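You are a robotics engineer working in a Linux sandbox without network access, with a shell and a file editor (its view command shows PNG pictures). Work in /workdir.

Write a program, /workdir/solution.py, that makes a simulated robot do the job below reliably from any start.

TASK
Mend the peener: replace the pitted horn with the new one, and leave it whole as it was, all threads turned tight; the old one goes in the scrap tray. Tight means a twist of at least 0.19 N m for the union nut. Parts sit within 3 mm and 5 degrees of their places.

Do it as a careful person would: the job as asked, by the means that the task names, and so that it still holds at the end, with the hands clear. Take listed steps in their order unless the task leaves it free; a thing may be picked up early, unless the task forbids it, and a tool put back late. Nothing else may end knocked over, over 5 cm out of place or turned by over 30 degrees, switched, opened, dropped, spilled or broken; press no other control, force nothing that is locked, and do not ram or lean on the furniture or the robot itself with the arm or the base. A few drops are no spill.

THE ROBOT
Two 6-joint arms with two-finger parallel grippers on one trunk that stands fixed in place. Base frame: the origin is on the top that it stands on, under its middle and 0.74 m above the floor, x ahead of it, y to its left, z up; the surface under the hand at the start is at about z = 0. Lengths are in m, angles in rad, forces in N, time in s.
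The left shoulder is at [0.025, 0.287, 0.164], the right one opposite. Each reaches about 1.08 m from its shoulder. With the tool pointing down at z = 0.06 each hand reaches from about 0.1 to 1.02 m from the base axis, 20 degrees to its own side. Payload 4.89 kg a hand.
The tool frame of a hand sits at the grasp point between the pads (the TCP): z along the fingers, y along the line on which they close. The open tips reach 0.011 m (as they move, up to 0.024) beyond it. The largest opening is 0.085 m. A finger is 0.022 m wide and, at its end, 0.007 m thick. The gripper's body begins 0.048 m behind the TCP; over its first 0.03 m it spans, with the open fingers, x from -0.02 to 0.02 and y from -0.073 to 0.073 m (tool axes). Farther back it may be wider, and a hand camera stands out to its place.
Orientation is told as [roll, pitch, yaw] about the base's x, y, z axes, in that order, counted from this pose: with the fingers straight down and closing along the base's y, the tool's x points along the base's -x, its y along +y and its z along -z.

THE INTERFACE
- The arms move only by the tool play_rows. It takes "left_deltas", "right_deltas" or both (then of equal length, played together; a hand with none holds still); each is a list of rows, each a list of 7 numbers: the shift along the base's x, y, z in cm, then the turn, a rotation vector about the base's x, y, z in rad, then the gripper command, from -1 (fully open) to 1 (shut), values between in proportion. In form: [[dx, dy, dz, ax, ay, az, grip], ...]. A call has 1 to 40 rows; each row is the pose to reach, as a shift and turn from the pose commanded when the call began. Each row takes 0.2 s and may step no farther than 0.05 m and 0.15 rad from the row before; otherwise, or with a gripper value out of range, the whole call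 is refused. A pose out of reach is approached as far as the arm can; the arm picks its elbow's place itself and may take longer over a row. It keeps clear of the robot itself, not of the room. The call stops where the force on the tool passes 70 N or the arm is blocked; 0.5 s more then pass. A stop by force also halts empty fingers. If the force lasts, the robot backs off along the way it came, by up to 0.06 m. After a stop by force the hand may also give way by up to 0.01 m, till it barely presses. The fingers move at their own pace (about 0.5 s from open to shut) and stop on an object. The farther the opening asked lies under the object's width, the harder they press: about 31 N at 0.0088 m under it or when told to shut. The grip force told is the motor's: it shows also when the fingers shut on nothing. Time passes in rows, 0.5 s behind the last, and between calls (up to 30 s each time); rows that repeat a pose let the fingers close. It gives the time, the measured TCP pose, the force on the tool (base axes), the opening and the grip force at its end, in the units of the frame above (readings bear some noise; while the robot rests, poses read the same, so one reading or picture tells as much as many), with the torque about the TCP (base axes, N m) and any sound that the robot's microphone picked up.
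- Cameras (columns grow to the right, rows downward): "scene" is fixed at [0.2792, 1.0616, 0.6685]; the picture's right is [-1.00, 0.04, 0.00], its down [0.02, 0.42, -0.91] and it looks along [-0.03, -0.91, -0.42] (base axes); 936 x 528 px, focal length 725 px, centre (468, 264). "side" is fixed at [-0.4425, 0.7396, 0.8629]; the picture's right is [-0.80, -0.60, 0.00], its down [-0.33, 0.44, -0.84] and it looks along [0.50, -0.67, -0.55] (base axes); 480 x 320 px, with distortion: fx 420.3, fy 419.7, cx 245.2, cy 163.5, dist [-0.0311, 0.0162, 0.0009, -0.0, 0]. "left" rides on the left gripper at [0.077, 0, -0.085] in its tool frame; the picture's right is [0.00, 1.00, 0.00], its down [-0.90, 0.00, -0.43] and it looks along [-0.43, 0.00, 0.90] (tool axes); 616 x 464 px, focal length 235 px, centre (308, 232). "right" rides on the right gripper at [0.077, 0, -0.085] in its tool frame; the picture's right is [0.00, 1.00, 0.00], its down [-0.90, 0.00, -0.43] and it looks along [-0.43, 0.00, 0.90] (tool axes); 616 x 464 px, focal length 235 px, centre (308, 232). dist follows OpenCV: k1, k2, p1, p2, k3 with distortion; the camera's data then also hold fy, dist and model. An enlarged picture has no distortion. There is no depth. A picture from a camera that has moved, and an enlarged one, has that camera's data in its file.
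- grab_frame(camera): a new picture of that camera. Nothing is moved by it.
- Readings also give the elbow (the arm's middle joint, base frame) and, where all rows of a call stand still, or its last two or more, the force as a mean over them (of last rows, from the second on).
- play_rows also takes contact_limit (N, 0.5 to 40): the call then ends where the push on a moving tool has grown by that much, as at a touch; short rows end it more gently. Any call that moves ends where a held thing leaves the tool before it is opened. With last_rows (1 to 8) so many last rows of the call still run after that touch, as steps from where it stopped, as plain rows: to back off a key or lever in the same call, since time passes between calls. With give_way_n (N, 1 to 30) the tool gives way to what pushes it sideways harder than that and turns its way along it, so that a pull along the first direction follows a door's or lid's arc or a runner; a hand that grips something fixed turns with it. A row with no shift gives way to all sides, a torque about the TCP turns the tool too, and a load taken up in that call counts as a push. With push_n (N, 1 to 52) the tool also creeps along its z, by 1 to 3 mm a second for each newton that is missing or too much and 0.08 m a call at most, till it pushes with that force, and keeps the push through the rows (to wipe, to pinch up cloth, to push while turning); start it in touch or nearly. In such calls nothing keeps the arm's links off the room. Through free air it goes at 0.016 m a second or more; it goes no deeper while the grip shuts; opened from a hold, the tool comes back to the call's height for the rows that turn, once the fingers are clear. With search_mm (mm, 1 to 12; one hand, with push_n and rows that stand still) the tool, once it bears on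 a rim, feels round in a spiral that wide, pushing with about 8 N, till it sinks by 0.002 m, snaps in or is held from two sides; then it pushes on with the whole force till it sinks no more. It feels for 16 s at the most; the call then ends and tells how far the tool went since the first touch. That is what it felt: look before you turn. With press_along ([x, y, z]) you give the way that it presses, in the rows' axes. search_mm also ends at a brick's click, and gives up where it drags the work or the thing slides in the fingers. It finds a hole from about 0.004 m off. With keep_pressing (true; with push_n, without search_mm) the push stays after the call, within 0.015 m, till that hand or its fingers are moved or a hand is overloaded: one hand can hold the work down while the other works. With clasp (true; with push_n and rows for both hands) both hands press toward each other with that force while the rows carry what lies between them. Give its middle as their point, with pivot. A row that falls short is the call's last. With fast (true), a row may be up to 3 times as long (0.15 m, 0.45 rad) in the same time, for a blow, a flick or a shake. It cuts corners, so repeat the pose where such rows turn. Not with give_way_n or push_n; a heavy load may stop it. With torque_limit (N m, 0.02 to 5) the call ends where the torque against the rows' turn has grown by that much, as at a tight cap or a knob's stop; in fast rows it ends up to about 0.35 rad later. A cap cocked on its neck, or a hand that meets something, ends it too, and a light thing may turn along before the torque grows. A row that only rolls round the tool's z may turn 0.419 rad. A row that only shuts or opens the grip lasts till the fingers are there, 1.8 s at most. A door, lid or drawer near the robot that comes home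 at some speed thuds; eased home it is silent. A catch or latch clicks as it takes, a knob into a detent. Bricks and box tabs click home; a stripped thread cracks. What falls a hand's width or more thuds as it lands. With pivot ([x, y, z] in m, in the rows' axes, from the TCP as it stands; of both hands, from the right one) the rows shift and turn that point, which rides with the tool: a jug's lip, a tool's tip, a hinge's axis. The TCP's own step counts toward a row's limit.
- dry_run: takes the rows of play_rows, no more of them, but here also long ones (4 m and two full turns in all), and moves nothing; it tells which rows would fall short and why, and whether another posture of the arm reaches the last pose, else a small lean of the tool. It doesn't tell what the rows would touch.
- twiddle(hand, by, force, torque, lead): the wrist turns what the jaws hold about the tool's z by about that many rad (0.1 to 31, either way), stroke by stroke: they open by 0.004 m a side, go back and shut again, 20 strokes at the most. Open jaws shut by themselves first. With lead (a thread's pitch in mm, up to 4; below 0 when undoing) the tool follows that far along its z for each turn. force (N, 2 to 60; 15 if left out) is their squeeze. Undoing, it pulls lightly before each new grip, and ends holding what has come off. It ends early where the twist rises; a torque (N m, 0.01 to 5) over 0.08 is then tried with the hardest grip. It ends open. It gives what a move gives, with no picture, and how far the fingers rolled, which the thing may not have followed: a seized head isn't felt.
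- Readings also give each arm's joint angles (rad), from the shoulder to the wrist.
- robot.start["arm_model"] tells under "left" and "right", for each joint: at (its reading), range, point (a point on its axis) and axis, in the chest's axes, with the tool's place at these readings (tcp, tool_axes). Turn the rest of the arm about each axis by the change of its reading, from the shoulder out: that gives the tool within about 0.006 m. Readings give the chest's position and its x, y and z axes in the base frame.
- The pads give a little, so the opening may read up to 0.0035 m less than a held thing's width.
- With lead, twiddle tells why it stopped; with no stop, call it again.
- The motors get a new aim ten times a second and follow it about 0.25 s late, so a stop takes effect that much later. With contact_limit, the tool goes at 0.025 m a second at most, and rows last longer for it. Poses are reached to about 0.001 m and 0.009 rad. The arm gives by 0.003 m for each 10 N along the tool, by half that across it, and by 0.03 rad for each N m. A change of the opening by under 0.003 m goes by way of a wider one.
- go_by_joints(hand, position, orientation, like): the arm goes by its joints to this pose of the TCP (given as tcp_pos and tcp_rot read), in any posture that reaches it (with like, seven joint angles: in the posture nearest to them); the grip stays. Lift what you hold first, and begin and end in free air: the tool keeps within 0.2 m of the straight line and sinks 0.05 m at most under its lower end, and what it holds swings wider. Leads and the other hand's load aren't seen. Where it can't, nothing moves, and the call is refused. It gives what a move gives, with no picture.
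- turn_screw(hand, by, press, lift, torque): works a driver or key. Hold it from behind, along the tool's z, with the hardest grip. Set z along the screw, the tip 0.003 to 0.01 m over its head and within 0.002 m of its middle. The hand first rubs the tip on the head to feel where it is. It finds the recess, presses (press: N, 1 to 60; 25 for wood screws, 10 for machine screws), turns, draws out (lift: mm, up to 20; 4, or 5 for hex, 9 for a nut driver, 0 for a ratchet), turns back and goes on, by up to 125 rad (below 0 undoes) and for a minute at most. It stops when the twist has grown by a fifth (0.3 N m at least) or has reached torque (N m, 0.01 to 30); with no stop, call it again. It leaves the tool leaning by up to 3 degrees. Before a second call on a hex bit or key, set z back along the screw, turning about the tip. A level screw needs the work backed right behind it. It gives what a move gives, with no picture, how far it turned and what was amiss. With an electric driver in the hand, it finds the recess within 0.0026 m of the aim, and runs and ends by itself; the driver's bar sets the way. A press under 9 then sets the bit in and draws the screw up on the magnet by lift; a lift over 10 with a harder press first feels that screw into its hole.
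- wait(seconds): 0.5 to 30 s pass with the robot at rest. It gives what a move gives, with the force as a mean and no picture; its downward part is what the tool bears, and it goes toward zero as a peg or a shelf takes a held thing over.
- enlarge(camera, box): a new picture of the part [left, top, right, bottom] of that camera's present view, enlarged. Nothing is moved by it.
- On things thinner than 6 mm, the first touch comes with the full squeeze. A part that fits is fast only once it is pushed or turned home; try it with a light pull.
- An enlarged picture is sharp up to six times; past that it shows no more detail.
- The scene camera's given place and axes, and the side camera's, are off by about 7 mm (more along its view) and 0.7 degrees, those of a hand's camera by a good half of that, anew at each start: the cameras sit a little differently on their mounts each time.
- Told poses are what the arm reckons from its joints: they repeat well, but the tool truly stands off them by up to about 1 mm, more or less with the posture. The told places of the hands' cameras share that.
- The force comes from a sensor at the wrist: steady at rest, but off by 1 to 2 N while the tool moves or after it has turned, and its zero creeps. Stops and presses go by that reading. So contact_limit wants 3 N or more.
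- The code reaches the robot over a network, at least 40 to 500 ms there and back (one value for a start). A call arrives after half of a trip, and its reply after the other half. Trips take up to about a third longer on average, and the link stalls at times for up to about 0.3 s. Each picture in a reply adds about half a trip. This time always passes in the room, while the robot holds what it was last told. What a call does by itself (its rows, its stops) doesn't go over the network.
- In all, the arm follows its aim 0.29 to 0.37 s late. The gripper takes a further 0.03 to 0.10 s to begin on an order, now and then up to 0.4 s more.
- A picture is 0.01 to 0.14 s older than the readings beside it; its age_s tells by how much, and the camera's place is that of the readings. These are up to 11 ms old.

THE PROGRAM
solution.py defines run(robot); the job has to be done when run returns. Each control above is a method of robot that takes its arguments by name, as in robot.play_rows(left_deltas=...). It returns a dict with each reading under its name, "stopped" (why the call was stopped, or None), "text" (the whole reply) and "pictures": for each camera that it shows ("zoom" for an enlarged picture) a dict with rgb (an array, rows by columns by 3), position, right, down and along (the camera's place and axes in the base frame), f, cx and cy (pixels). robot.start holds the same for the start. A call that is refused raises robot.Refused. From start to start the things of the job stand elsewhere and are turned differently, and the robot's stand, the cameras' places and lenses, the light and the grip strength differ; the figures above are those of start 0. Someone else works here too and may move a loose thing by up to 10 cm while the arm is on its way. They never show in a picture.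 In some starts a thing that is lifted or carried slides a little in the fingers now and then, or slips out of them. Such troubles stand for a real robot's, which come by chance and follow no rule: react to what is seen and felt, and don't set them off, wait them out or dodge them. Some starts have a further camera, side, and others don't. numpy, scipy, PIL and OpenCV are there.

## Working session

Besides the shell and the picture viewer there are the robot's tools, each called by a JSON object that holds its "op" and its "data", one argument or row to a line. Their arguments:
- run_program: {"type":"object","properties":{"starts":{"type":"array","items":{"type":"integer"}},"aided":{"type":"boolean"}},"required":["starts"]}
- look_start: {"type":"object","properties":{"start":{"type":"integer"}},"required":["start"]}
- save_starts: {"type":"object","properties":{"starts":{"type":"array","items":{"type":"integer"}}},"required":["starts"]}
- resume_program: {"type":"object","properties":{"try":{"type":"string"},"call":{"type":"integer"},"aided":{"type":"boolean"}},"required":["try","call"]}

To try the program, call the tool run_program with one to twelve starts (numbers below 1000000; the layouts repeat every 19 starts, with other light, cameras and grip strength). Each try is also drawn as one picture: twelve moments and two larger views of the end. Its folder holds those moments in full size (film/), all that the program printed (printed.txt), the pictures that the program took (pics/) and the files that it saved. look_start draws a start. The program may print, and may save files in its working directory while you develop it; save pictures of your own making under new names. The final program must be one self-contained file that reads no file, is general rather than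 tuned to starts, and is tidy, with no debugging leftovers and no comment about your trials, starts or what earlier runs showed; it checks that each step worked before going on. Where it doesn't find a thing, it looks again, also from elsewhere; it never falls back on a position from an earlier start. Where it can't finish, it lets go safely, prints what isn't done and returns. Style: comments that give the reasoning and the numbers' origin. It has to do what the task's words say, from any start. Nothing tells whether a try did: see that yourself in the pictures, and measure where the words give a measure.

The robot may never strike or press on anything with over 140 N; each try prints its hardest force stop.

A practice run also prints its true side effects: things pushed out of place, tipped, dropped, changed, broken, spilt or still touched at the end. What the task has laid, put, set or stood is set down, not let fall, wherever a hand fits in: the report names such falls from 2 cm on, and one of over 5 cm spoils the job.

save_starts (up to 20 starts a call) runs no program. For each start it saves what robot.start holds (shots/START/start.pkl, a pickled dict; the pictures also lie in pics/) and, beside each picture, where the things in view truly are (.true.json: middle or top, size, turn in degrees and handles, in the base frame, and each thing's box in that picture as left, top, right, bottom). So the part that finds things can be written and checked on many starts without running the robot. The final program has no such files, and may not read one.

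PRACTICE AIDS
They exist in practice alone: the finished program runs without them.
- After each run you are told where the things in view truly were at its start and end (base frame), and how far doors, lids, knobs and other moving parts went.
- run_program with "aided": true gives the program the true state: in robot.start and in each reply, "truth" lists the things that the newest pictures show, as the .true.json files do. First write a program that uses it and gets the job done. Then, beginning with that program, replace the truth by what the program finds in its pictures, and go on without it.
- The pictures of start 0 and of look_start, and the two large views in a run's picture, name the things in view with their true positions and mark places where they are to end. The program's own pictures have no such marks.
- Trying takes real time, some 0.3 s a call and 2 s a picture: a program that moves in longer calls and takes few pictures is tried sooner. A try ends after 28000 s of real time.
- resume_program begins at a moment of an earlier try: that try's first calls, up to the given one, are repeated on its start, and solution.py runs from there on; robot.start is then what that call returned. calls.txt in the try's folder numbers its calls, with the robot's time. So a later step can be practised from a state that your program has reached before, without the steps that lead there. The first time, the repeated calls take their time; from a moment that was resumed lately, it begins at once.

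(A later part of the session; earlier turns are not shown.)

```bash
cd /workdir; cat src/40_arm.py src/99_dev.py; cat build.py; cat dev/t14.py
```

```text
# --------------------------------------------------------------------------- the arms

def hand_shape(gap):
    """The gripper as balls in the tool's frame: x, y, z, radius, and the distance that each
    should keep from things. The fingers may come closer than the bulk behind them."""
    half, tip = gap / 2, tip_reach(gap)
    quarter = [(x, half + out, tip - back, 0, 0.005) for x in (0.004, PAD) for out in (0, 0.007)
               for back in (0, 0.009, 0.018, 0.028)]
    quarter += [(PAD, half + 0.014, tip - 0.02, 0, 0.006), (0.02, half + 0.004, tip - 0.039, 0, 0.01),
                (0.02, half + 0.014, tip - 0.041, 0, 0.01), (0.008, half + 0.025, tip - 0.051, 0.007, 0.01),
                (0.02, half / 2 + 0.012, -0.045, 0, 0.01), (0.01, 0.01, -0.048, 0, 0.008),
                (0.008, half / 2 + 0.042, -0.06, 0.008, 0.015), (0.008, 0.06, -0.085, 0.01, 0.015)]
    balls = [np.multiply(quarter, (x, y, 1, 1, 1)) for x in (-1, 1) for y in (-1, 1)]
    body = [(0, 0, z, 0.042, 0.025) for z in (-0.11, -0.145, -0.18)]
    camera = [(0.08, 0, -0.097, 0.03, 0.025), (0.05, 0, -0.115, 0.025, 0.025)]
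    return np.concatenate(balls + [body, camera])


def crowding(leeway):
    """The price of poses, from their Arm.leeway: nothing with all the room wanted, endless at a touch."""
    return np.where(leeway.min(-1) > 0.12, 1.5 * (np.maximum(1 - leeway, 0) ** 2).sum(-1), np.inf)


Linkage = namedtuple("Linkage", "inward forward elbow knuckle wrist slack")


class Arm:
    """One arm: where its links are for a pose of the tool, and its moves."""

    # Lengths between the axes of robot.start["arm_model"]: upper arm, forearm, first to second
    # wrist joint, wrist to TCP, and how far the tool's plane stands inward of the base's axis.
    UPPER, FORE, WRIST, HAND, OFFSET = 0.425, 0.392, 0.100, 0.242, 0.134
    ROLL = 2.85   # the last joint goes to 2.97 rad either way

    def __init__(self, robot, side):
        self.robot, self.side, self.reply = robot, side, robot.start
        self.base = np.add(robot.start["arm_model"][side]["point"][0], robot.start["chest position"])
        self.aim, self.grip = self.pose, -1.0   # what the arm and the fingers were last told
        self.correction = upright(0, 0)   # from the camera's told place to its true one
        self.cast = 0.0                   # the bench's log(red / blue) in this camera
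        self.whole = None                 # the latest whole picture
        self.calibrated = False
        self.setbacks = 0                 # how often it has found no way to a part

    def reading(self, name):
        return np.array(self.reply[f"{self.side}_{name}"], float)

    @property
    def pose(self):
        axes = Rotation.from_euler("xyz", self.reading("tcp_rot")).as_matrix() @ DOWNWARD
        return Pose(self.reading("tcp_pos"), axes)

    @property
    def gap(self):
        return float(self.reading("finger_gap"))

    # ---- kinematics, for the elbow-up posture in which the arm starts

    def linkage(self, p, axis):
        """The links' places for TCPs p with the tool along `axis`; slack is the reach to spare."""
        sign = -np.sign(self.base[1])
        wrist = p - self.HAND * axis
        out = (wrist - self.base) * (1, 1, 0)
        distance = np.linalg.norm(out, axis=-1, keepdims=True)
        sine = np.minimum(self.OFFSET / distance, 1)
        inward = unit(out) * sine + sign * np.cross(UP, unit(out)) * np.sqrt(1 - sine ** 2)
        forward = sign * unit(np.cross(axis, inward))
        knuckle = wrist - self.WRIST * forward - self.OFFSET * inward
        span = np.linalg.norm(knuckle - self.base, axis=-1, keepdims=True)
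        along = (span ** 2 + self.UPPER ** 2 - self.FORE ** 2) / (2 * span)
        rise = np.sqrt(np.maximum(self.UPPER ** 2 - along ** 2, 0))
        way = unit(knuckle - self.base)
        elbow = self.base + way * along + sign * np.cross(way, inward) * rise
        slack = np.minimum.reduce([0.815 - span, span - 0.14, distance - 0.175])[..., 0]
        return Linkage(inward, forward, elbow, knuckle, wrist, slack)

    def roll(self, tool):
        """The last joint's angle, counted like the yaw of a tool that points down."""
        axis, ahead = tool.R[..., 2], -tool.R[..., 0]
        forward = self.linkage(tool.p, axis).forward
        return np.arctan2((np.cross(forward, axis) * ahead).sum(-1), (forward * ahead).sum(-1))

    def rolled(self, p, axis, roll):
        """The tool's pose with that angle of the last joint."""
        x = -turn(-axis * roll) @ self.linkage(p, axis).forward
        return Pose(p, np.array([x, np.cross(axis, x), axis]).T)

    def leeway(self, tools, shape, blocks):
        """For each pose of the tool and each block: the least distance of hand and arm from it,
        as a share of what they should keep. Three more columns tell the same of the hand's
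        distance from its own upper arm, of the reach, and of the last joint's range."""
        tools = Pose(np.array([tool.p for tool in tools]), np.array([tool.R for tool in tools]))
        axis = tools.R[..., 2]
        inward, forward, elbow, knuckle, wrist, slack = self.linkage(tools.p, axis)
        shoulder = self.base + self.OFFSET * inward
        limbs = [(elbow, elbow + 0.15 * inward, 3, 0.065), (elbow, knuckle, 7, 0.048),
                 (knuckle - 0.015 * inward, knuckle + self.OFFSET * inward, 4, 0.048),
                 (wrist - 0.115 * forward, wrist, 3, 0.048), (wrist - 0.015 * axis, wrist + 0.03 * axis, 2, 0.048)]
        hand = tools.p[:, None] + np.einsum("nij,mj->nmi", tools.R, shape[:, :3])
        centres = np.concatenate([hand] + [np.linspace(a, b, n, axis=1) for a, b, n, _ in limbs], 1)
        radius, keep = np.concatenate([shape[:, 3:]] + [[(r, 0.05)] * n for _, _, n, r in limbs]).T
        columns = [((block.distance(centres) - radius) / keep).min(1) for block in blocks]
        upper, off = unit(elbow - self.base)[:, None], hand - shoulder[:, None]
        off -= upper * np.clip((off * upper).sum(-1, keepdims=True), 0, self.UPPER)
        columns.append((np.linalg.norm(off, axis=-1) - shape[:, 3] - 0.095).min(1) / 0.03)
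        return np.transpose(columns + [slack / 0.04, (self.ROLL - np.abs(self.roll(tools))) / 0.1])

    def arc(self, start, end):
        """Poses from start to end, swinging round the arm's own base, where it cannot reach,
        and rolling the way that the last joint's range allows."""
        places = np.array([start.p, end.p]) - self.base
        polar = np.c_[np.hypot(places[:, 0], places[:, 1]), np.arctan2(places[:, 1], places[:, 0]),
                      places[:, 2], [self.roll(start), self.roll(end)]]
        lean = Rotation.from_matrix(swing(start.axis, end.axis)).as_rotvec()
        poses = []
        for share in np.linspace(0, 1, 13):
            radius, bearing, height, roll = polar[0] + share * (polar[1] - polar[0])
            p = self.base + radius * heading(bearing) + height * UP
            poses.append(self.rolled(p, turn(share * lean) @ start.axis, roll))
        return poses

    # ---- moves

    def rows(self, poses):
        """Rows of (shift, rotation vector) that lead to these poses."""
        start, rows, last = self.aim, [], np.zeros(3)
        for pose in poses:
            spin = Rotation.from_matrix(pose.R @ start.R.T).as_rotvec() + 1e-12
            last = min(spin, spin - 2 * np.pi * unit(spin), key=lambda way: np.linalg.norm(way - last))
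            rows.append((pose.p - start.p, last))
        return rows

    def deltas(self, rows):
        return {f"{self.side}_deltas": [[*map(float, np.r_[100 * shift, spin]), self.grip] for shift, spin in rows]}

    def play(self, rows, **options):
        """Play rows; True if a limit among the options has ended them."""
        self.reply = self.robot.play_rows(**self.deltas(rows), **options)
        stopped, (shift, spin) = self.reply["stopped"] or "", rows[-1]
        self.aim = Pose(self.aim.p + shift, turn(spin) @ self.aim.R)
        # After a stop the robot aims at about where the tool is. What is amiss in that fades,
        # since each longer move draws the reckoned aim a little toward the measured pose.
        astray = stopped or "push_n" in options or np.linalg.norm(self.pose.p - self.aim.p) > 8 * MM
        share = 1 if astray else 0.3 * (np.linalg.norm(shift) > 0.01)
        twist = Rotation.from_matrix(self.pose.R @ self.aim.R.T).as_rotvec()
        self.aim = Pose(self.aim.p + share * (self.pose.p - self.aim.p), turn(share * twist) @ self.aim.R)
        if "left the tool" in stopped:
            raise Trouble("the part has slipped out of the fingers")
        if "passed its limit" in stopped or "blocked" in stopped or (stopped and not options):
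            raise Trouble(f"the {self.side} arm was {stopped}")
        if "out of reach" in self.reply["text"]:
            raise Trouble(f"the {self.side} arm has fallen short of its aim")
        return bool(stopped)

    def can_follow(self, poses):
        """Whether the robot's own check of reach and of its own body passes this way."""
        reply = self.robot.dry_run(**self.deltas(self.rows(poses)))
        return "fall short" not in reply["text"]

    def follow(self, poses, step=0.045, **options):
        """Go through the poses in rows of at most `step`; True if a touch has ended the move."""
        poses = [self.aim] + list(poses)
        places = np.array([pose.p for pose in poses])
        axes = Rotation.from_matrix([pose.R for pose in poses])
        lengths = np.maximum(np.linalg.norm(np.diff(places, axis=0), axis=1) / step,
                             (axes[1:] * axes[:-1].inv()).magnitude() / 0.125)
        marks = np.r_[0, np.cumsum(lengths + 1e-6)]
        at = np.linspace(0, marks[-1], int(marks[-1]) + 2)[1:]
        steps = list(map(Pose, interp1d(marks, places, axis=0)(at), Slerp(marks, axes)(at).as_matrix()))
        return any(self.play(self.rows(steps[i:i + 40]), **options) for i in range(0, len(steps), 40))

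    def settle(self, pose, point):
        """Go to a pose so that this point of the tool's frame is right, seen from above. Each move
        ends up to a millimetre off by chance, so only half of a miss is made good at a time."""
        self.follow([pose])
        for _ in range(4):
            miss = (pose.out(point) - self.pose.out(point)) * (1, 1, 0)
            if np.linalg.norm(miss) > 0.45 * MM:
                self.follow([self.aim.shifted(miss / 2)])

    def lift(self, height, step, **options):
        """Move straight up (or down); True if a touch has ended the move."""
        count = min(40, int(abs(height) / step) + 1)
        return self.play([(UP * height * (i + 1) / count, np.zeros(3)) for i in range(count)], **options)

    def twist(self, angle, step, lead=0.0, **options):
        """Turn about the vertical, rising by `lead` a turn; True if a limit has ended the move."""
        angles = np.linspace(0, angle, int(abs(angle) / step) + 2)[1:]
        return self.play([(UP * lead * a / (2 * np.pi), UP * a) for a in angles], **options)

    def stay(self, count=1, **options):
        return self.play([(np.zeros(3), np.zeros(3))] * count, **options)

    def set_gap(self, gap):
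        self.grip = float(np.clip(1 - 2 * gap / FULL_GAP, -1, 1))
        self.stay()

    # ---- its camera

    def look(self):
        """A whole picture. In the first one, most of what lies before the robot is bare bench."""
        picture = self.robot.grab_frame(camera=self.side)["pictures"][self.side]
        view = View(picture, self.pose, self.gap, self.correction, self.cast)
        if self.whole is None:
            near = (np.abs(BENCH[..., :2] - (0.15, 0)) < (0.2, 0.35)).all(-1)
            view.cast = self.cast = np.median(view.warmth(BENCH)[near & view.shows(BENCH)])
        self.whole = view
        keep(view, "whole")  #DEV
        return view

    def look_closely(self, point, size=0.085):
        """An enlarged picture, about `size` high, of what is round that point."""
        whole = self.whole or self.look()
        point = whole.tool.out(self.pose.into(point))   # the camera has moved with the tool since
        frame = np.array(whole.rgb.shape[1::-1])
        half = frame / 2 * np.clip(size * whole.scale(point) / frame[1], 1 / 6, 1)
        middle = np.clip(whole.pixels(point, whole.told @ self.correction), half, frame - half)
        reply = self.robot.enlarge(camera=self.side, box=[int(edge) for edge in np.r_[middle - half, middle + half]])
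        keep(View(reply["pictures"]["zoom"], self.pose, self.gap, self.correction, self.cast), "zoom")  #DEV
        return View(reply["pictures"]["zoom"], self.pose, self.gap, self.correction, self.cast)


#DEVFILE
import os, pickle, time, traceback
np.set_printoptions(precision=4, suppress=True, linewidth=250, legacy='1.25')
LOG = []
COUNT = [0]
def note(*a):
    if LOG: print(*a, file=LOG[0], flush=True); print(*a, file=LOG[1], flush=True)
    else: print(*a)
def tell(part, pose):
    return 'mid %s foot %.4f tilt %.1f bearing %.0f' % (part.solid.middle(pose), pose.p[2], np.degrees(pose.tilt), np.degrees(np.arctan2(pose.axis[1], pose.axis[0])))
def keep(view, tag):
    if not LOG: return
    COUNT[0] += 1
    d = dict(png=cv2.imencode('.png', view.rgb)[1], f=view.f, centre=view.centre, told=tuple(view.told), camera=tuple(view.camera), tool=tuple(view.tool), gap=view.gap, cast=view.cast)
    pickle.dump(d, open('v%03d_%s.pkl' % (COUNT[0], tag), 'wb'))
    print('   view', COUNT[0], tag, file=LOG[1], flush=True)
DRAWN = [0]
def draw(v, items, tag):
    if not LOG: return
    im = v.rgb.copy(); DRAWN[0] += 1
    for i, (s, p) in enumerate(items):
        _, px, _ = v.outline(s, p, 0.0015, [x for j, x in enumerate(items) if j != i])
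        for u in px: cv2.circle(im, tuple(int(k) for k in np.round(u * 16)), 18, (0, 255, 0), -1, cv2.LINE_AA, 4)
    cv2.putText(im, '%d/v%d %s' % (DRAWN[0], COUNT[0], tag), (5, 28), 0, 1, (255, 255, 0), 2)
    cv2.imwrite('d%03d_%s.jpg' % (DRAWN[0], tag), im[..., ::-1])
    names = {id(q.solid): q.name for q in (OLD_HORN, NEW_HORN, SLEEVE, CHAMBER, NUT)}
    pickle.dump((COUNT[0], tag, [(names.get(id(s), 'body'), tuple(p)) for s, p in items]), open('drawn.pkl', 'ab'))
class watched:
    def __init__(self, robot):
        self.r = robot; self.start = robot.start; self.Refused = robot.Refused; self.n = 0; self.truth = {}
        LOG[:] = [open('log.txt', 'w'), open('full.txt', 'w')]
    def __getattr__(self, name):
        def call(**k):
            self.n += 1
            r = getattr(self.r, name)(**k)
            h = 'left' if 'left_deltas' in k else 'right'
            if name == 'play_rows':
                rows = k[h + '_deltas']
                extra = [l for l in r['text'].split('\n') if not l.startswith(('left', 'right', 'chest', 'time_s', 'stopped'))]
                print('   #%d' % self.n, h[0], len(rows), np.round(rows[-1], 2).tolist(), {a: b for a, b in k.items() if 'deltas' not in a} or '', 't', r['time_s'], *[r[h + '_' + x] for x in ('tcp_pos', 'tcp_rot', 'ft_force', 'wrist_torque', 'finger_gap', 'grasp_force')], (r['stopped'] or '')[:150], extra or '', file=LOG[1], flush=True)
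                if any('sound' in e or 'heard' in e for e in extra): note('   SOUND', self.n, extra)
            elif name == 'dry_run' and 'every row' not in r['text']: note('   dry', r['text'][:300])
            t = r.get('truth') or []
            for x in (t['things'] if isinstance(t, dict) else t):
                if 'centre' in x:
                    s = '%s z%s y%s t%s' % (x['centre'], x['foot_top_z'], x['yaw'], x['tilt'])
                    if self.truth.get(x['name']) != s: print('   TRUTH', x['name'], s, file=LOG[1], flush=True)
                    self.truth[x['name']] = s
            return r
        return call
import glob,sys,re
dev=len(sys.argv)>1
out=''
for f in sorted(glob.glob('/workdir/src/*.py')):
    t=open(f).read()
    if not dev:
        if t.startswith('#DEVFILE'): continue
        t=''.join(l for l in t.splitlines(True) if not l.rstrip().endswith('#DEV'))
    out+=t.rstrip('\n')+'\n\n\n'
out=out.rstrip('\n')+'\n'
for extra in sys.argv[2:]: out+=open(extra).read()
compile(out,'solution.py','exec')
open('/workdir/solution.py','w').write(out); print(len(out.splitlines()),'lines')
from t12 import *
import io,contextlib
L=load('layouts.pkl')
for run in sys.argv[1:]:
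    T=L[int(run.split('start')[1])%19]; out=[]
    for o in overviews(run)[:4]:
        sc=S.Scene(); sc.peener=S.upright(*T['union nut']['centre'][:2])
        with contextlib.redirect_stdout(io.StringIO()): sc.take_in(o)
        out.append([None if p is None else round(np.linalg.norm(p.p[:2]-T[n]['centre'][:2])*1000) for p,n in ((sc.tray,'scrap tray'),(sc.stand,'horn stand'),(sc.leaflet,'leaflet'))])
    print(run,out)
```

```bash
cd /workdir; sed -n 1,340p src/50_job.py
```

```text
# --------------------------------------------------------------------------- the job

SEEN = 0.28    # close pictures bear out 0.4 or more of a part's outline, or 0.2 where it isn't;
FOUND = 0.38   # but the best of many wrong poses may come to 0.3
TOUCH = 5      # N; well over the 2 N by which the force reading is off in a move
TIGHT = 0.31   # N m; the task's 0.19 with room for the error of the reading
SLIDE = 0.025  # how far a part can slide between the pads and still be held
TRIES = 8
SPINS = [upright(0, 0, 0, angle) for angle in circle(24)]
# From these (x, y, yaw), 0.36 m up, the hand's camera covers the bench; the second lot sees
# its sides and looks back at the foot of the robot.
STATIONS = ([(0.22, 0.12, 0), (0.38, 0, 0), (0.20, -0.14, 0)],
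            [(0.33, -0.26, -1.2), (0.28, -0.08, -2.2), (0.28, 0.08, 2.2), (0.33, 0.26, 1.2)])


class Job:
    """One arm works while the other is parked; they change over when that reaches a part better."""

    def __init__(self, robot):
        self.robot, self.scene = robot, Scene()
        self.arms = [Arm(robot, "left"), Arm(robot, "right")]
        self.handled = None            # the part that trouble would now have moved
        self.held = None               # the part in the hand
        self.taken = self.grip = None  # its pose in the tool's frame: as it was gripped, and now
        self.span = FULL_GAP           # its width between the fingers
        self.first_overview = self.overview = []   # pictures of the whole bench

    # ---- getting about

    def shape(self):
        """The hand as balls, with what it holds and room for that to slide."""
        shape = hand_shape(self.arm.gap)
        if self.held is None:
            return shape
        skin = self.grip.out(self.held.solid.skin())
        return np.r_[shape, np.c_[skin, np.tile((SLIDE, 5 * MM), (len(skin), 1))]]

    def above(self, tool):
        """That pose, raised till the hand is out of the thicket."""
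        shape, rises = self.shape(), np.arange(0, 0.3, 5 * MM)
        centres = tool.out(shape[:, :3]) + rises[:, None, None] * UP
        free = np.min([(block.distance(centres) - shape[:, 3]).min(1) for block in self.scene.thicket()], 0)
        return tool.shifted(UP * rises[np.argmax(free > 4 * MM)])

    def rise(self):
        """Leave the thicket straight up; with a part, feeling whether it catches."""
        height = self.above(self.arm.pose).p[2] - self.arm.pose.p[2]
        if height > 6 * MM and self.held is None:
            self.arm.lift(height, 0.015)
        elif height > 6 * MM and self.arm.lift(height, 5 * MM, contact_limit=4 * TOUCH):
            raise Trouble("it catches on its way up")

    def routes(self, target):
        """Ways to the target with all the room wanted, then those with half of it; they need be
        no wider than at their ends. Low arcs come first, then higher ones, then detours."""
        arm, ends = self.arm, [self.arm.pose, target]
        shape, blocks = self.shape(), self.scene.blocks() + self.scene.thicket()
        low, high = sorted(end.p[2] for end in ends)
        at_ends = arm.leeway(ends, shape, blocks).min(0)

        def ways():
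            for height in np.arange(low, high + 0.25, 0.03):
                yield arm.arc(*(end.shifted(UP * max(height - end.p[2], 0)) for end in ends))
            for point in itertools.product((0.3, 0.2, 0.4), (0, -0.17, 0.17), (0.25, 0.38)):
                via = arm.rolled(np.array(point), -UP, np.mean([arm.roll(end) for end in ends]))
                yield arm.arc(ends[0], via) + arm.arc(via, target)

        return (way + [target] for wanted in (0.9, 0.55) for way in ways()
                if (arm.leeway(way, shape, blocks) > np.minimum(at_ends, wanted) - 0.1).all())

    def approach(self, tools):
        """Go to over the first of these poses that the arm can get to, and tell which it is."""
        self.rise()
        for index, tool in enumerate(tools):
            for way in itertools.islice(self.routes(self.above(tool)), 0, 21, 5):
                if self.arm.can_follow(way + [tool]):
                    self.arm.follow(way, 0.045 if self.held is None else 0.03)
                    return index
            note("  no way to", tool.p, tool.axis)  #DEV
        raise Trouble(f"the {self.arm.side} arm finds no way there")

    def use(self, arm):
        """Change to that arm. The other parks high up behind its base, clear of the bench."""
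        if arm is not self.arm:
            x, y, _ = self.arm.base
            self.approach([self.arm.rolled(np.array([x - Arm.OFFSET, y - 0.26 * np.sign(y), 0.68]), -UP, 0)])
            self.arm = arm

    # ---- looking

    def survey(self, stations):
        views = []
        for x, y, yaw in stations:
            tool = pointing_down(x, y, 0.36, yaw)
            if self.arm.leeway([tool], self.shape(), self.scene.blocks()).min() > 0.5:
                self.approach([tool])
                views.append(self.arm.look())
        return views

    def survey_afresh(self):
        self.overview = self.survey(STATIONS[0])
        self.scene.take_in(self.overview)

    def look_round(self, point, distances, size):
        """Enlarged pictures of a point from different sides, the tool that far back from over it."""
        arm, blocks, views, sides = self.arm, self.scene.blocks(), [], []
        self.rise()
        arm.set_gap(FULL_GAP)
        screens = [block for block in blocks if block.distance(point) > 5 * MM]
        for distance in distances:
            choices = list(itertools.product(distance + np.array([0, 0.05, 0.1, 0.15, 0.22, 0.3]), circle(16)))
            tools = [self.above(pointing_down(*point + back * heading(side) + UP * (0.07 + back), side + np.pi))
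                     for back, side in choices]
            prices = crowding(arm.leeway(tools, self.shape(), blocks))
            for i, ((back, side), tool) in enumerate(zip(choices, tools)):
                sight = np.linspace(point, tool.out([0.077, 0, -0.085]), 20)
                hidden = min(block.distance(sight).min() for block in screens) < 5 * MM
                alike = sum(max(1.7 - angle_between(heading(side), heading(other)), 0) for other in sides)
                prices[i] += 5 * back + 3 * hidden + alike ** 2 + 0.05 * abs(arm.roll(tool) - arm.roll(arm.pose))
            order = [i for i in np.argsort(prices)[:12] if np.isfinite(prices[i])]
            sides.append(choices[order[self.approach([tools[i] for i in order])]][1])
            views.append(arm.look_closely(point, size))
        return views

    def calibrate(self):
        """Learn how the hand's camera sits, with the peener as the target."""
        arm, scene = self.arm, self.scene
        top = max(solid.heights(pose)[1] for solid, pose in scene.stack())
        views = self.look_round(scene.peener.p + UP * (top - 0.03), (0.09, 0, 0, 0), 0.11)
        correction, shift = calibration(views, scene.stack())
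        for view in views:
            view.camera = view.told @ correction
        stack = [(solid, pose.shifted(shift)) for solid, pose in scene.stack()]
        mark = max(agreement(views, *stack[i], stack[:i] + stack[i + 1:]) for i in range(len(stack)))
        note("  marks", np.array([[agreement([v], *stack[i], stack[:i] + stack[i + 1:]) for v in views] for i in range(len(stack))]).round(2).tolist())  #DEV
        for view in views: draw(view, stack, "cal")  #DEV
        if mark < FOUND:
            raise Trouble("the pictures of the peener don't agree with each other")
        arm.correction, arm.calibrated = correction, True
        scene.shift_peener(shift)

    def locate(self, part):
        """Where the part rests. If that isn't known, the likeliest places get a close look; after
        that, the bench is surveyed from other sides and the close looks are more thorough."""
        scene = self.scene
        for stations, distances in (([], (0, 0)), (STATIONS[1], (0, 0.03, 0))):
            if part in scene.parts:
                break
            self.overview = self.overview + self.survey(stations)
            for point in scene.candidates(self.overview, self.first_overview, part)[:4]:
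                try:
                    views = self.look_round(point, distances, 0.1)
                except Trouble:
                    continue
                pose = measure(views, part, point, scene.solids())
                note("  measured", part.name, tell(part, pose))  #DEV
                for view in views: draw(view, [(part.solid, pose)] + scene.stack(), "measure")  #DEV
                if likeness(views, part, pose, scene.solids()) > FOUND:
                    scene.parts[part] = scene.rested(part, pose) or Pose(pose.p, leaning(pose.tilt, pose.bearing))
                    break
        if part not in scene.parts:
            raise Trouble("it is nowhere to be seen")
        return scene.parts[part]

    def sight_peener(self, view, others=()):
        """The told poses are off by up to 1 mm, by the arm's posture: place the peener for this one."""
        solids, poses = zip(*self.scene.stack())
        shift = fit_edges([view], solids, lambda x: ([pose.shifted(x) for pose in poses], [view.camera]),
                          (MM, MM, 0.5 * MM), (1.6, 1, 0.6, 0.4), others)
        self.scene.shift_peener(shift * (1, 1, 0))
        view.camera = view.camera.shifted(-shift * UP)
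        note("     peener shift", shift * 1000, self.scene.peener.p)  #DEV

    def confirm(self, part):
        """Make sure that the part still rests where it did, and tell its exact pose."""
        scene, pose = self.scene, self.scene.parts[part]
        views, others = [self.arm.look_closely(part.solid.middle(pose))], scene.solids(part)
        if scene.seated(part, pose):
            self.sight_peener(views[0])
            pose, others = scene.parts[part], scene.solids(part)
        else:
            pose = best_matches(views, part.solid, [pose], level_shifts(4), others)[0]
            pose = refine(views, part.solid, pose, (MM, MM, 0, 0, 0, 0.05 * np.sin(pose.tilt)), others)
            note("     moved", (pose.p - scene.parts[part].p) * 1000)  #DEV
        draw(views[0], [(part.solid, pose)] + others, "confirm")  #DEV
        likeness(views, part, pose, others)  #DEV
        if agreement(views, part.solid, pose, others) < SEEN:
            raise Trouble("it isn't where it was")
        scene.parts[part] = pose
        return pose

    def check_grip(self):
        """See how the part sits in the fingers; True if it is still about as it was gripped. One
        picture tells little of its distance, so it is taken to have slid or turned between the
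        pads only if that fits clearly better."""
        part, tool = self.held, self.arm.pose
        if not self.holds():
            raise Trouble("it is no longer in the fingers")
        view = self.arm.look_closely(part.solid.middle(tool @ self.grip), 0.1)
        pads = upright(0, 0, 0.012)

        def slid(grip, x):
            return tool @ pads @ small_pose([*x[:3], 0, x[3], 0]) @ pads.inverse() @ grip

        def fitted(grip, spread):
            x = fit_edges([view], [part.solid], lambda x: ([slid(grip, x)], [view.camera]), spread, (1.2, 0.7, 0.4))
            return agreement([view], part.solid, slid(grip, x)), tool.inverse() @ slid(grip, x)

        def sought(grip, offset, angles):
            shifts = lattice((-6, 6, 1), (-0.7, 0.7, 0.7), (-6, 6, 1)).reshape(-1, 3) @ tool.R.T
            pose = best_matches([view], part.solid, [slid(grip, (*offset, angle)) for angle in angles], shifts)[0]
            return fitted(tool.inverse() @ pose, (MM, 0.3 * MM, MM, 0.03))

        mark, grip = fitted(self.grip, (0.3 * MM, 0.3 * MM, 0.05 * MM, 0.002))
        found = [(mark + 0.08, grip), sought(self.grip, (0, 0, 0), np.linspace(-0.24, 0.24, 9))]
        if max(mark, found[1][0]) < FOUND + 0.03:
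            found += [sought(self.taken, offset, np.linspace(-0.54, 0.54, 13))
                      for offset in lattice((-22, 22, 11), (0, 0, 1), (-11, 33, 11)).reshape(-1, 3)]
        mark, grip = max(found, key=lambda fit: fit[0])
        note("     in hand", len(found), *["%.2f %s %.1f deg |" % (m, ((g.p - self.taken.p) * 1000).round(1), np.degrees(angle_between(g.axis, self.taken.axis))) for m, g in found[:2] + [(mark, grip)]])  #DEV
        draw(view, [(part.solid, tool @ grip)], "hand")  #DEV
        if mark < FOUND:
            return False
        self.grip = grip
        slide = np.linalg.norm(part.solid.middle(grip) - part.solid.middle(self.taken))
        return slide < 8 * MM and angle_between(grip.axis, self.taken.axis) < np.radians(12)

    def check_ground(self, place):
        """Before a part is set down: the bench there must still be bare, or the tray still there.
        If not, the part is put by, which frees the hand for a new survey."""
        part, view = self.held, self.arm.look()
        disc = level_shifts(40)[::7]
        disc = disc[np.linalg.norm(disc, axis=1) < 0.038] + part.solid.middle(place) * (1, 1, 0)
        shown = view.shows(disc, self.scene.solids() + [(part.solid, self.arm.pose @ self.grip)])
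        low, high = RED if self.scene.in_tray(part, place) else BLUE
        warmth = view.warmth(disc[None])[0][shown]
        note("     ground shown %.2f wrong %.3f" % (shown.mean(), np.sum((warmth < low) | (warmth > high)) / len(disc)))  #DEV
        if np.sum((warmth < low) | (warmth > high)) > 0.06 * len(disc):
            self.scene.bare[np.linalg.norm(BENCH - disc.mean(0), axis=-1) < 0.08] = 0
            self.place(self.stopovers(part))
            raise Trouble("the place where it was to go has changed")

    # ---- choosing how to hold a part

    def ways(self, arm, part, places, grip, span, bound=np.inf):
        """How the hand can be at one of these (price, pose) of the part, as (price, pose), the
        cheapest first. A round part may be turned any way about its axis."""
        found = []
        shape, blocks = np.r_[hand_shape(span + PLAY), hand_shape(span)], self.scene.blocks(part)
        for price, place in places:
            poses = [place @ spin for spin in SPINS]
            tools = [pose @ grip.inverse() for pose in poses]
            slants, skews = np.array([(np.pi - tool.tilt, abs(tool.R[2, 1])) for tool in tools]).T
            prices = price + slants ** 2 + 3 * skews
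            fit = np.flatnonzero((slants < 1.4) & (skews < 0.3) & (prices < bound))
            if len(fit):
                leeway = arm.leeway([tools[i].shifted(UP * rise) for rise in (0, 0.03, 0.08) for i in fit], shape, blocks)
                rolls = np.array([arm.roll(tools[i]) for i in fit]) - arm.roll(arm.pose)
                prices = prices[fit] + 0.03 * np.abs(rolls) + crowding(leeway.reshape(3, len(fit), -1).min(0))
                found += [(prices[k], poses[fit[k]]) for k in np.argsort(prices)[:5] if prices[k] < bound]
        return sorted(found, key=lambda way: way[0])

    def plan(self, part, goals):
        """The arm, the width and the grips (best first) with which the part is best brought to a goal."""
        pose, best, chosen = self.scene.parts[part], np.inf, None
        threaded = part is NUT and self.scene.seated(part, pose)
        for arm in sorted(self.arms, key=lambda arm: arm is not self.arm):
            for price, grip, span in itertools.islice(part.grips(), 1 if threaded else None):
                price += 1.5 * (arm is not self.arm) + 3 * arm.setbacks
                picks = self.ways(arm, part, [(price, pose)], grip, span, best)
                puts = picks and self.ways(arm, part, goals, grip, span, best - picks[0][0])
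                if puts:
                    best = picks[0][0] + puts[0][0]
                    chosen = arm, span, [grip @ spun.inverse() @ pose for _, spun in picks]
        if chosen is None:
            raise Trouble("no hand can get at it")
        note("  plan", part.name, chosen[0].side, "%.2f" % best, "lean %.0f" % (180 - np.degrees(chosen[2][0].tilt)))  #DEV
        return chosen

    def bench_goals(self, part):
        return [(price, part.solid.resting(*spot)) for price, spot in self.scene.free_spots(part, 3)]

    def seat_goals(self, part):
        return [(0, self.scene.seat(part))]

    def tray_goals(self, part):
        """Lying, it can't topple; it lies off the middle to leave the slanting hand room."""
        middle = self.scene.tray.p
        lying = [(0, part.solid.resting(*(middle - 0.012 * heading(bearing))[:2], TRAY_FLOOR, part.lie, bearing))
                 for bearing in circle(16)]
        return lying + [(5, part.solid.resting(*middle[:2], TRAY_FLOOR))]

    def stopovers(self, part):
        """Where a part can be stood or laid to be gripped anew, if no grip takes it all the way."""
        standing = self.bench_goals(part)
        lying = [(price + 12, part.solid.resting(*pose.p[:2], 0, part.lie, bearing))
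                 for price, pose in standing for bearing in circle(12)]
        # From these it can be set upright next.
        handy = self.ways(self.arm, part, lying, part.grip(part.by_top, 45), part.by_top[0])[:6]
        headlong = [(price + 20, pose @ part.end_for_end) for price, pose in standing]
        return [(price + 8, pose) for price, pose in standing] + handy + headlong

    # ---- taking and placing

    def reach_for(self, part, goals):
        """Bring the open fingers round the part, looking again on arrival and before they shut."""
        arm, self.span, grips = self.plan(part, goals)
        self.use(arm)
        if not arm.calibrated:
            self.calibrate()
        self.rise()
        arm.set_gap(self.span + PLAY)
        arm.setbacks += 1
        self.grip = grips[self.approach([self.scene.parts[part] @ grip.inverse() for grip in grips])]
        arm.setbacks, self.handled = 0, part
        tool = self.confirm(part) @ self.grip.inverse()
        if arm.follow([tool.shifted(UP * 0.035), tool], 5 * MM, contact_limit=TOUCH):
            raise Trouble("the fingers have touched something on their way down")
        tool = self.confirm(part) @ self.grip.inverse()
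        if np.linalg.norm(tool.p - arm.aim.p) > 0.5 * MM:
            arm.follow([tool])

    def holds(self):
        return abs(self.arm.gap - self.span) < 3.5 * MM and self.arm.reading("grasp_force") > 5

    def shut(self):
        self.arm.set_gap(self.span - 12 * MM)   # 9 mm under its width give the whole force
        if not self.holds():
            raise Trouble(f"the fingers have shut to {self.arm.gap / MM:.0f} mm, which isn't its width")

    def let_go(self):
        self.held = None
        self.arm.set_gap(self.span + PLAY)

    def take(self, part, goals):
        self.reach_for(part, goals)
        pose = self.scene.parts[part]
        if part is NUT and self.scene.seated(part, pose):
            self.unscrew(pose)
```

```bash
cd /workdir; sed -n 340,640p src/50_job.py
```

```text
            self.unscrew(pose)
        else:
            self.shut()
            self.grip = self.grip.shifted((self.arm.pose.into(pose.p) - self.grip.p) * (1, 0, 1))
        self.held, self.taken = part, self.grip
        del self.scene.parts[part]
        # A part close by the peener is under its flange, and has to be drawn out first.
        nearest = min((pose.out(part.solid.skin()) - self.scene.peener.p) * (1, 1, 0), key=np.linalg.norm)
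        missing = BODY.radius + 4 * MM - np.linalg.norm(nearest)
        if missing > 0 and not self.scene.on_peener(pose):
            lifted = self.arm.pose.shifted(UP * 3 * MM)
            self.arm.follow([lifted, lifted.shifted(unit(nearest) * missing)], 2 * MM, contact_limit=2 * TOUCH)
        self.rise()

    def place(self, goals):
        """Put the held part at the best of the goals, let go, and see that it rests there. A part
        that has slid far in the fingers isn't fitted, but set down to be gripped anew."""
        part, arm, firm = self.held, self.arm, self.check_grip()
        goals = [(price, pose) for price, pose in goals if firm or not self.scene.on_peener(pose)]
        poses = [pose for _, pose in self.ways(arm, part, goals, self.grip, self.span)]
        pose = poses[self.approach([pose @ self.grip.inverse() for pose in poses])]
        pose = self.slide_on(pose) if self.scene.on_peener(pose) else self.set_down(pose)
        self.let_go()
        self.handled, self.scene.parts[part] = part, pose
        self.rise()
        self.confirm(part)
        self.handled = None

    def height_over(self, pose):
        """How far the held part is above that pose."""
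        solid = self.held.solid
        return solid.heights(self.arm.pose @ self.grip)[0] - solid.heights(pose)[0]

    def lower_onto(self, pose, force):
        """Down till it touches, the last of the way slowly since a stop takes a third of a second."""
        fast = self.height_over(pose) - 6 * MM
        return (fast > 3 * MM and self.arm.lift(-fast, 4 * MM, contact_limit=force)
                or self.arm.lift(-self.height_over(pose) - 6 * MM, 1.5 * MM, contact_limit=force))

    def set_down(self, pose):
        doubt = 4 * MM if self.check_grip() else 1.5 * SLIDE
        self.check_ground(pose)
        self.arm.follow([self.above(pose @ self.grip.inverse())])
        if not self.lower_onto(pose, TOUCH) or self.height_over(pose) > doubt:
            raise Trouble("it doesn't come to rest at the height that it should")
        note("     rests at %.1f" % (self.height_over(pose) * 1000))  #DEV
        return pose

    def line_up(self, pose):
        """Bring the held part to just over its closest fit on the peener, and tell its seat."""
        part, arm, scene = self.held, self.arm, self.scene

        def mouth():
            if not self.check_grip():
                raise Trouble("it has slid too far in the fingers")
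            return seat.shifted(UP * (part.entry - part.seat + 4 * MM)) @ self.grip.inverse()

        view = arm.look_closely(scene.peener.p + UP * (part.entry - 0.01), 0.1)
        in_hand = [(part.solid, arm.pose @ self.grip)]
        self.sight_peener(view, in_hand)
        draw(view, self.scene.stack() + in_hand, "stack")  #DEV
        seat = Pose(scene.seat(part).p, pose.R)
        tool = mouth()
        for last in ASSEMBLY[:ASSEMBLY.index(part)][-1:]:
            below, others = (last.solid, scene.parts[last]), scene.solids(last) + in_hand
            likeness([view], last, scene.parts[last], others); note("     points", len(view.outline(*below, 1.5 * MM, others)[0]))  #DEV
            if len(view.outline(*below, 1.5 * MM, others)[0]) > 40 and agreement([view], *below, others) < 0.8 * SEEN:
                del scene.parts[last]
                raise Trouble(f"the {last.name} is no longer on its seat")
        if arm.follow([self.above(tool), tool], 5 * MM, contact_limit=TOUCH):
            raise Trouble("it has touched the peener too early")
        arm.settle(mouth(), self.grip.p)
        return seat

    def slide_on(self, pose):
        """Lower the held part onto its seat on the peener. The fits leave half a millimetre all
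        round; where it bears on a rim in spite of the look, the hand feels for the way in."""
        part, arm, seat = self.held, self.arm, self.line_up(pose)
        for attempt in range(4):   # a chamfer often lets it in at the second push
            if attempt > 1:
                arm.stay(6, push_n=8, search_mm=3, press_along=[0, 0, -1])
            depth = self.height_over(seat) - (part.entry - part.seat)
            if depth > -4.5 * MM:
                arm.lift(-depth - 7 * MM, 1.2 * MM, contact_limit=2 * TOUCH)
            if self.height_over(seat) - (part.entry - part.seat) < -4.5 * MM:
                break
            note("     on the rim at %.1f" % (self.height_over(seat) * 1000))  #DEV
        for _ in range(2):
            if self.height_over(seat) > 1.5 * MM:
                self.lower_onto(seat, 2 * TOUCH)
        note("     seated at %.1f" % (self.height_over(seat) * 1000), ((arm.pose @ self.grip).p - seat.p) * 1000)  #DEV
        if self.height_over(seat) > 4 * MM:
            raise Trouble(f"it has stopped {self.height_over(seat) / MM:.0f} mm over its seat")
        return seat

    # ---- the union nut's thread: right-handed, four turns long

    def strokes(self, sense):
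        """With the open fingers round the nut: roll back and grip it, again and again. Each time
        this tells how far the nut has turned so far, and how far the wrist can now turn it."""
        arm, centre, turned = self.arm, self.arm.aim.p, 0.0
        rolls = np.linspace(-2.7, 2.7, 28)
        leeway = arm.leeway([arm.rolled(centre, -UP, roll) for roll in rolls], hand_shape(self.span + PLAY), self.scene.blocks(NUT))
        runs, _ = ndimage.label(leeway.min(1) > 0.5)
        free = rolls[runs == runs[np.argmin(np.abs(rolls - arm.roll(arm.pose)) + 9 * (runs == 0))]]
        if not runs.any() or len(free) < 4:
            raise Trouble("the hand has no room to turn it")
        first, last = free[[0, -1]][::sense]
        for _ in range(int(6 * 2 * np.pi / abs(last - first)) + 3):
            self.let_go()
            arm.twist(first - arm.roll(arm.aim), 0.4)
            tool = arm.rolled(centre + UP * sense * turned * PITCH / (2 * np.pi), -UP, first)
            if np.linalg.norm(tool.p - arm.aim.p) > 0.3 * MM:
                arm.follow([tool])
            self.shut()
            start = arm.roll(arm.pose)
            yield turned, abs(last - first)
            turned += abs(arm.roll(arm.pose) - start)

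    def unscrew(self, pose):
        """Undo the nut till it follows a light pull; the arm gives 3 N for each millimetre."""
        arm, thread = self.arm, (NUT.seat - pose.p[2]) / PITCH * 2 * np.pi
        for turned, room in self.strokes(+1):
            if arm.twist(room, 0.14, PITCH, torque_limit=1.5):
                raise Trouble("it turns too hard")
            if turned + room > thread + 0.5:
                height = arm.pose.p[2]
                if not arm.lift(6 * MM, MM, contact_limit=2 * TOUCH) and arm.pose.p[2] > height + 3.5 * MM:
                    return
        raise Trouble("it doesn't come off its thread")

    def run_down(self, thread):
        """Screw the nut on till the twist rises, slowly near the thread's end so as not to
        overshoot. Tells how far it has turned."""
        arm, bears = self.arm, False
        for turned, room in self.strokes(-1):
            if bears:
                return turned
            quick = np.clip(thread - 0.8 - turned, 0, room)
            bears = quick > 0 and arm.twist(-quick, 0.14, PITCH, torque_limit=0.25)
            if not bears and quick < room:
                bears = arm.twist(-min(room - quick, 1.5), 0.04, PITCH, torque_limit=0.16)
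        raise Trouble("it turns and turns without getting tight")

    def pull_tight(self):
        """Turn the held nut in small steps up to the twist wanted, and let go. The twist is what
        the wrist's reading falls by when the fingers open, which is free of the sensor's zero."""
        arm = self.arm
        self.let_go()
        zero = arm.reading("wrist_torque")[2]
        self.shut()
        for _ in range(35):
            arm.twist(-0.02, 0.03)
            note("     twist %.3f roll %.3f" % (arm.reading("wrist_torque")[2] - zero, arm.roll(arm.pose)))  #DEV
            if arm.reading("wrist_torque")[2] - zero > TIGHT:
                break
        loaded = arm.reading("wrist_torque")[2]
        self.let_go()
        return loaded - arm.reading("wrist_torque")[2]

    # ---- the steps; each tells whether it is done

    def find_peener(self):
        """Draw both hands back from the wall that they start near, and get to know the bench."""
        scene = self.scene
        if not self.overview:
            for arm in self.arms:
                arm.follow([arm.pose.shifted(0.08 * unit((arm.base - arm.pose.p) * (1, 1, 0)) + 0.08 * UP)])
            self.arm = self.arms[1]
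            self.use(self.arms[0])
        self.overview, scene.peener, scene.parts = [], None, {}
        for stations in STATIONS:
            self.overview += self.survey(stations)
            scene.find_peener(self.overview)
            if scene.peener is not None:
                self.calibrate()
                for view in self.overview:
                    view.camera = view.told @ self.arm.correction
                scene.take_in(self.overview)
                self.first_overview = self.overview
            if scene.tray is not None:
                return True
        raise Trouble("the peener or the scrap tray isn't to be seen")

    def find_new_horn(self):
        """Nothing is taken apart before the spare is found, and an arm that can get at it."""
        pose, parts = self.locate(NEW_HORN), self.scene.parts
        try:
            self.scene.parts = {NEW_HORN: pose}   # as it will be, with the peener open
            arm = self.plan(NEW_HORN, self.seat_goals(NEW_HORN) + self.stopovers(NEW_HORN))[0]
        finally:
            self.scene.parts = parts
        self.use(arm)
        return True

    def bring(self, part, goals, arrived):
        if self.held not in (None, part) and part not in self.scene.parts:
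            self.place(self.stopovers(self.held))
            self.survey_afresh()
        if self.held is not part:
            if arrived(part, self.locate(part)):
                return True
            self.take(part, goals(part) + self.stopovers(part))
        self.place(goals(part) + self.stopovers(part))
        return arrived(part, self.scene.parts[part])

    def take_off(self, part):
        return self.bring(part, self.bench_goals, lambda _, pose: not self.scene.on_peener(pose))

    def scrap(self, part):
        return self.bring(part, self.tray_goals, self.scene.in_tray)

    def put_on(self, part):
        """Any part under it that has come off again goes on first."""
        return all(self.bring(each, self.seat_goals, self.scene.seated) for each in ASSEMBLY[:ASSEMBLY.index(part) + 1])

    def tighten(self, part):
        if not self.put_on(part):
            return False
        self.reach_for(part, self.seat_goals(part))
        thread = (self.scene.parts[part].p[2] - NUT_TIGHT) / PITCH * 2 * np.pi
        turned = self.run_down(thread)
        note("     turned %.2f of %.2f" % (turned, thread))  #DEV
        if turned < thread - np.pi:
            raise Trouble("it binds before it is down")
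        twist = self.pull_tight()
        self.scene.parts[part] = upright(*self.scene.peener.p[:2], NUT_TIGHT)
        self.rise()
        self.confirm(part)
        print(f"The {part.name} is down, and has taken a twist of {twist:.2f} N m.")
        return twist > 0.75 * TIGHT

    def check_scrap(self, part):
        self.handled = part
        if part in self.scene.parts:
            self.look_round(part.solid.middle(self.scene.parts[part]), (0,), 0.09)
            self.confirm(part)
        return self.scrap(part)

    def recover(self):
        """After trouble, unless the part is still held: forget where it was, and look at the bench afresh."""
        if self.held is None or not self.holds():
            self.let_go()
            self.scene.parts.pop(self.handled, None)
            self.handled = None
            self.survey_afresh()

    def persist(self, what, step):
        troubled = False
        for _ in range(TRIES):
            note("==", what, self.arm.reply["time_s"], "cpu %.0f" % time.process_time())  #DEV
            try:
                if troubled and self.scene.tray is not None:
                    self.recover()
                troubled = False
                if step():
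                    return
            except (Trouble, self.robot.Refused) as trouble:
                print(f"While {what}: {trouble}.")
                note("TROUBLE", what, trouble)  #DEV
                troubled = True
        raise Trouble(f"{what} has failed {TRIES} times")

    def steps(self):
        """The job in its order, as (what it is, what does it)."""
        listed = [("taking off", self.take_off, part) for part in (NUT, CHAMBER, SLEEVE)]
        listed += [("scrapping", self.scrap, OLD_HORN)] + [("putting on", self.put_on, part) for part in ASSEMBLY]
        listed += [("tightening", self.tighten, NUT), ("checking on", self.check_scrap, OLD_HORN)]
        return [("finding the peener", self.find_peener), ("finding the new horn", self.find_new_horn)] + [
            (f"{verb} the {part.name}", functools.partial(step, part)) for verb, step, part in listed]

    def leave(self):
        """Set down what is still in the hand, and take the hand away from the work."""
        if self.held is not None and self.holds():
            try:
                self.place(self.stopovers(self.held))
            except Trouble:
                if self.held is not None and self.holds():
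                    self.arm.lift(-self.arm.pose.p[2], 0.01, contact_limit=TOUCH)
        self.let_go()
        self.rise()
        self.arm.lift(0.1, 0.03)


def run(robot):
    robot = watched(robot)  #DEV
    job = Job(robot)
    to_do = job.steps()
    try:
        while to_do:
            job.persist(*to_do[0])
            del to_do[0]
        print("The peener is mended, and the pitted horn is in the scrap tray.")
    except Trouble as trouble:
        print(f"Giving up: {trouble}. Not done: {'; '.join(what for what, _ in to_do)}.")
    try:
        job.leave()
    except (Trouble, robot.Refused) as trouble:
        print(f"The hand could not be taken clear: {trouble}.")
    note("END", job.arm.reply["time_s"], "cpu %.0f" % time.process_time())  #DEV
```

```bash
cd /workdir/dev; cat t12.py tools.py ed.py; time python3 t14.py $(cd ../runs; ls -d 012* 013*)
```

```text
from tools import *
def overviews(run):
    sets=[]; cur=[]
    for f in sorted(glob.glob('/workdir/runs/%s/v*_whole.pkl'%run)):
        v=newview(f); v.n=int(f.split('/v')[-1][:3])
        k=[i for i,s in enumerate(S.STATIONS[0]) if np.linalg.norm(v.tool.p-(s[0],s[1],.36))<.005]
        if not k: continue
        if k[0]==0: cur=[]; sets.append(cur)
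        cur.append(v)
    z=[newview(f) for f in sorted(glob.glob('/workdir/runs/%s/v00[89]_*.pkl'%run))][0]
    for v in sets[0]: v.camera=v.told@z.told.inverse()@z.camera
    return sets
def change(views,earlier,z):
    grid=S.BENCH+S.UP*z; maps=[]
    for v in views:
        for e in earlier:
            if np.linalg.norm(v.camera.p-e.camera.p)<.02:
                shown=v.shows(grid)&e.shows(grid)
                r=cv2.GaussianBlur(np.log((v.colours(grid)+12.)/(e.colours(grid)+12.)),(0,0),1); r-=np.median(r[shown],0)
                maps.append(np.where(shown,np.linalg.norm(r@(2.5*np.eye(3)-.65),axis=-1),np.inf))
    m=np.min(maps,0); return np.where(np.isfinite(m),m,0)
if __name__=='__main__':
    ims=[]
    for run,k in (('013_start38',-1),('012_start26',1),('013_start41',1),('013_start44',-3),('013_start47',1),('013_start54',-2)):
        o=overviews(run); print(run,len(o))
        m=change(o[k],o[0],.014); ims+=[o[k][-1].colours(S.BENCH+S.UP*.014)[50:450,100:700],np.repeat(np.uint8(np.clip(m*400,0,255))[50:450,100:700,None],3,2)]
    sheet(ims,cols=4,w=480)
import glob,pickle,sys,numpy as np,cv2,time
np.set_printoptions(precision=2,suppress=True,linewidth=170)
def load(p): return pickle.load(open(p,'rb'))
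def src():
    import types
    m=types.ModuleType('S'); code=''.join(open(f).read() for f in sorted(glob.glob('/workdir/src/*.py')))
    open('/tmp/S_all.py','w').write(code); exec(compile(code,'/tmp/S_all.py','exec'),m.__dict__); return m
S=src()
def oldview(f,corr=None):
    d=load(f); h=d['hand']; r=d['read']
    tool=S.Pose(np.array(r[h+'_tcp_pos']),S.Rotation.from_euler('xyz',r[h+'_tcp_rot']).as_matrix()@S.DOWNWARD)
    v=S.View(d['pic'],tool,r[h+'_finger_gap'],corr or S.upright(0,0),0.0)
    t=d['truth'] or []; t=t['things'] if isinstance(t,dict) else t
    v.truth={x['name']:x for x in t if 'centre' in x}; return v
def draw(v,items,k=2,text=''):
    im=cv2.resize(v.rgb,None,fx=k,fy=k,interpolation=cv2.INTER_CUBIC)
    for i,(s,p) in enumerate(items):
        _,px,_=v.outline(s,p,0.0015,[x for j,x in enumerate(items) if j!=i])
        for u in px: cv2.circle(im,tuple(np.round(((u+0.5)*k-0.5)*16).astype(int)),20,(0,255,0),-1,cv2.LINE_AA,4)
    cv2.putText(im,text,(5,22),0,0.7,(255,255,0),2)
    return im
def sheet(ims,out='/workdir/v/a.jpg',cols=3,w=640):
    ims=[cv2.resize(i,(w,int(i.shape[0]*w/i.shape[1])),interpolation=cv2.INTER_AREA) for i in ims]
    h=max(i.shape[0] for i in ims); m=np.zeros((h*((len(ims)+cols-1)//cols),w*cols,3),np.uint8)
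    for k,i in enumerate(ims): m[k//cols*h:k//cols*h+i.shape[0],k%cols*w:k%cols*w+w]=i
    cv2.imwrite(out,m[...,::-1])
import os
if os.path.exists('/workdir/v/a.jpg'): os.remove('/workdir/v/a.jpg')
def newview(f):
    d=load(f); v=S.View.__new__(S.View); v.rgb=cv2.imdecode(d['png'],1); v.f=d['f']; v.centre=d['centre']; v.told=S.Pose(*d['told']); v.camera=S.Pose(*d['camera']); v.tool=S.Pose(*d['tool']); v.gap=d['gap']; v.cast=d['cast']; v.edge_maps={}; return v
def drawn(run):
    out=[]
    with open('/workdir/runs/%s/drawn.pkl'%run,'rb') as f:
        while True:
            try: out.append(pickle.load(f))
            except EOFError: return out
def viewno(run,n): return newview(glob.glob('/workdir/runs/%s/v%03d_*.pkl'%(run,n))[0])
PARTS={q.name:q for q in (S.OLD_HORN,S.NEW_HORN,S.SLEEVE,S.CHAMBER,S.NUT)}
class F:
    def __init__(s,n):
        import glob; s.f=glob.glob('/workdir/src/%s*.py'%n)[0]; s.t=open(s.f).read()
    def rep(s,a,b):
        assert s.t.count(a)==1,(s.t.count(a),a); s.t=s.t.replace(a,b); open(s.f,'w').write(s.t); return s
    def span(s,a,b,new):
        assert s.t.count(a)==1,(s.t.count(a),a); i=s.t.index(a); j=s.t.index(b,i+1) if b else len(s.t); s.t=s.t[:i]+new+s.t[j:]; open(s.f,'w').write(s.t); return s
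012_start19 [[1, 3, 94]]
012_start20 [[2, 4, 95], [2, 4, 95]]
012_start22 [[2, 4, 96]]
012_start23 [[2, 3, 96]]
012_start24 [[2, 3, 95]]
012_start26 [[1, 4, 93], [1, 4, 95], [1, 4, 93], [2, 4, 93]]
012_start27 [[2, 2, 95], [1, 3, 96], [2, 2, 95]]
012_start30 [[0, 1, 94]]
012_start31 [[2, 3, 94], [2, 218, None], [2, 465, 95], [2, 465, None]]
012_start33 [[2, 3, 96], [2, 3, 96]]
012_start36 [[1, 3, 95]]
012_start37 [[1, 1, 93]]
013_start38 [[1, 2, 94], [1, 2, 94], [4, 2, 94], [4, 2, 94]]
013_start41 [[1, 1, 93], [1, 1, 93], [1, 1, 93], [1, 1, 93]]
013_start44 [[3, 3, 95], [3, 3, 95], [3, 3, 95], [4, 3, 95]]
013_start47 [[2, 4, 96], [2, 4, 96], [4, 3, 96], [4, 3, 96]]
013_start51 [[1, 464, 95], [1, 464, 94], [3, 3, 96], [2, 3, 96]]
013_start54 [[1, 2, 95], [1, 2, 95], [2, 2, 95], [1, 2, 95]]
real	3m4.478s
user	2m53.243s
sys	0m7.922s
```

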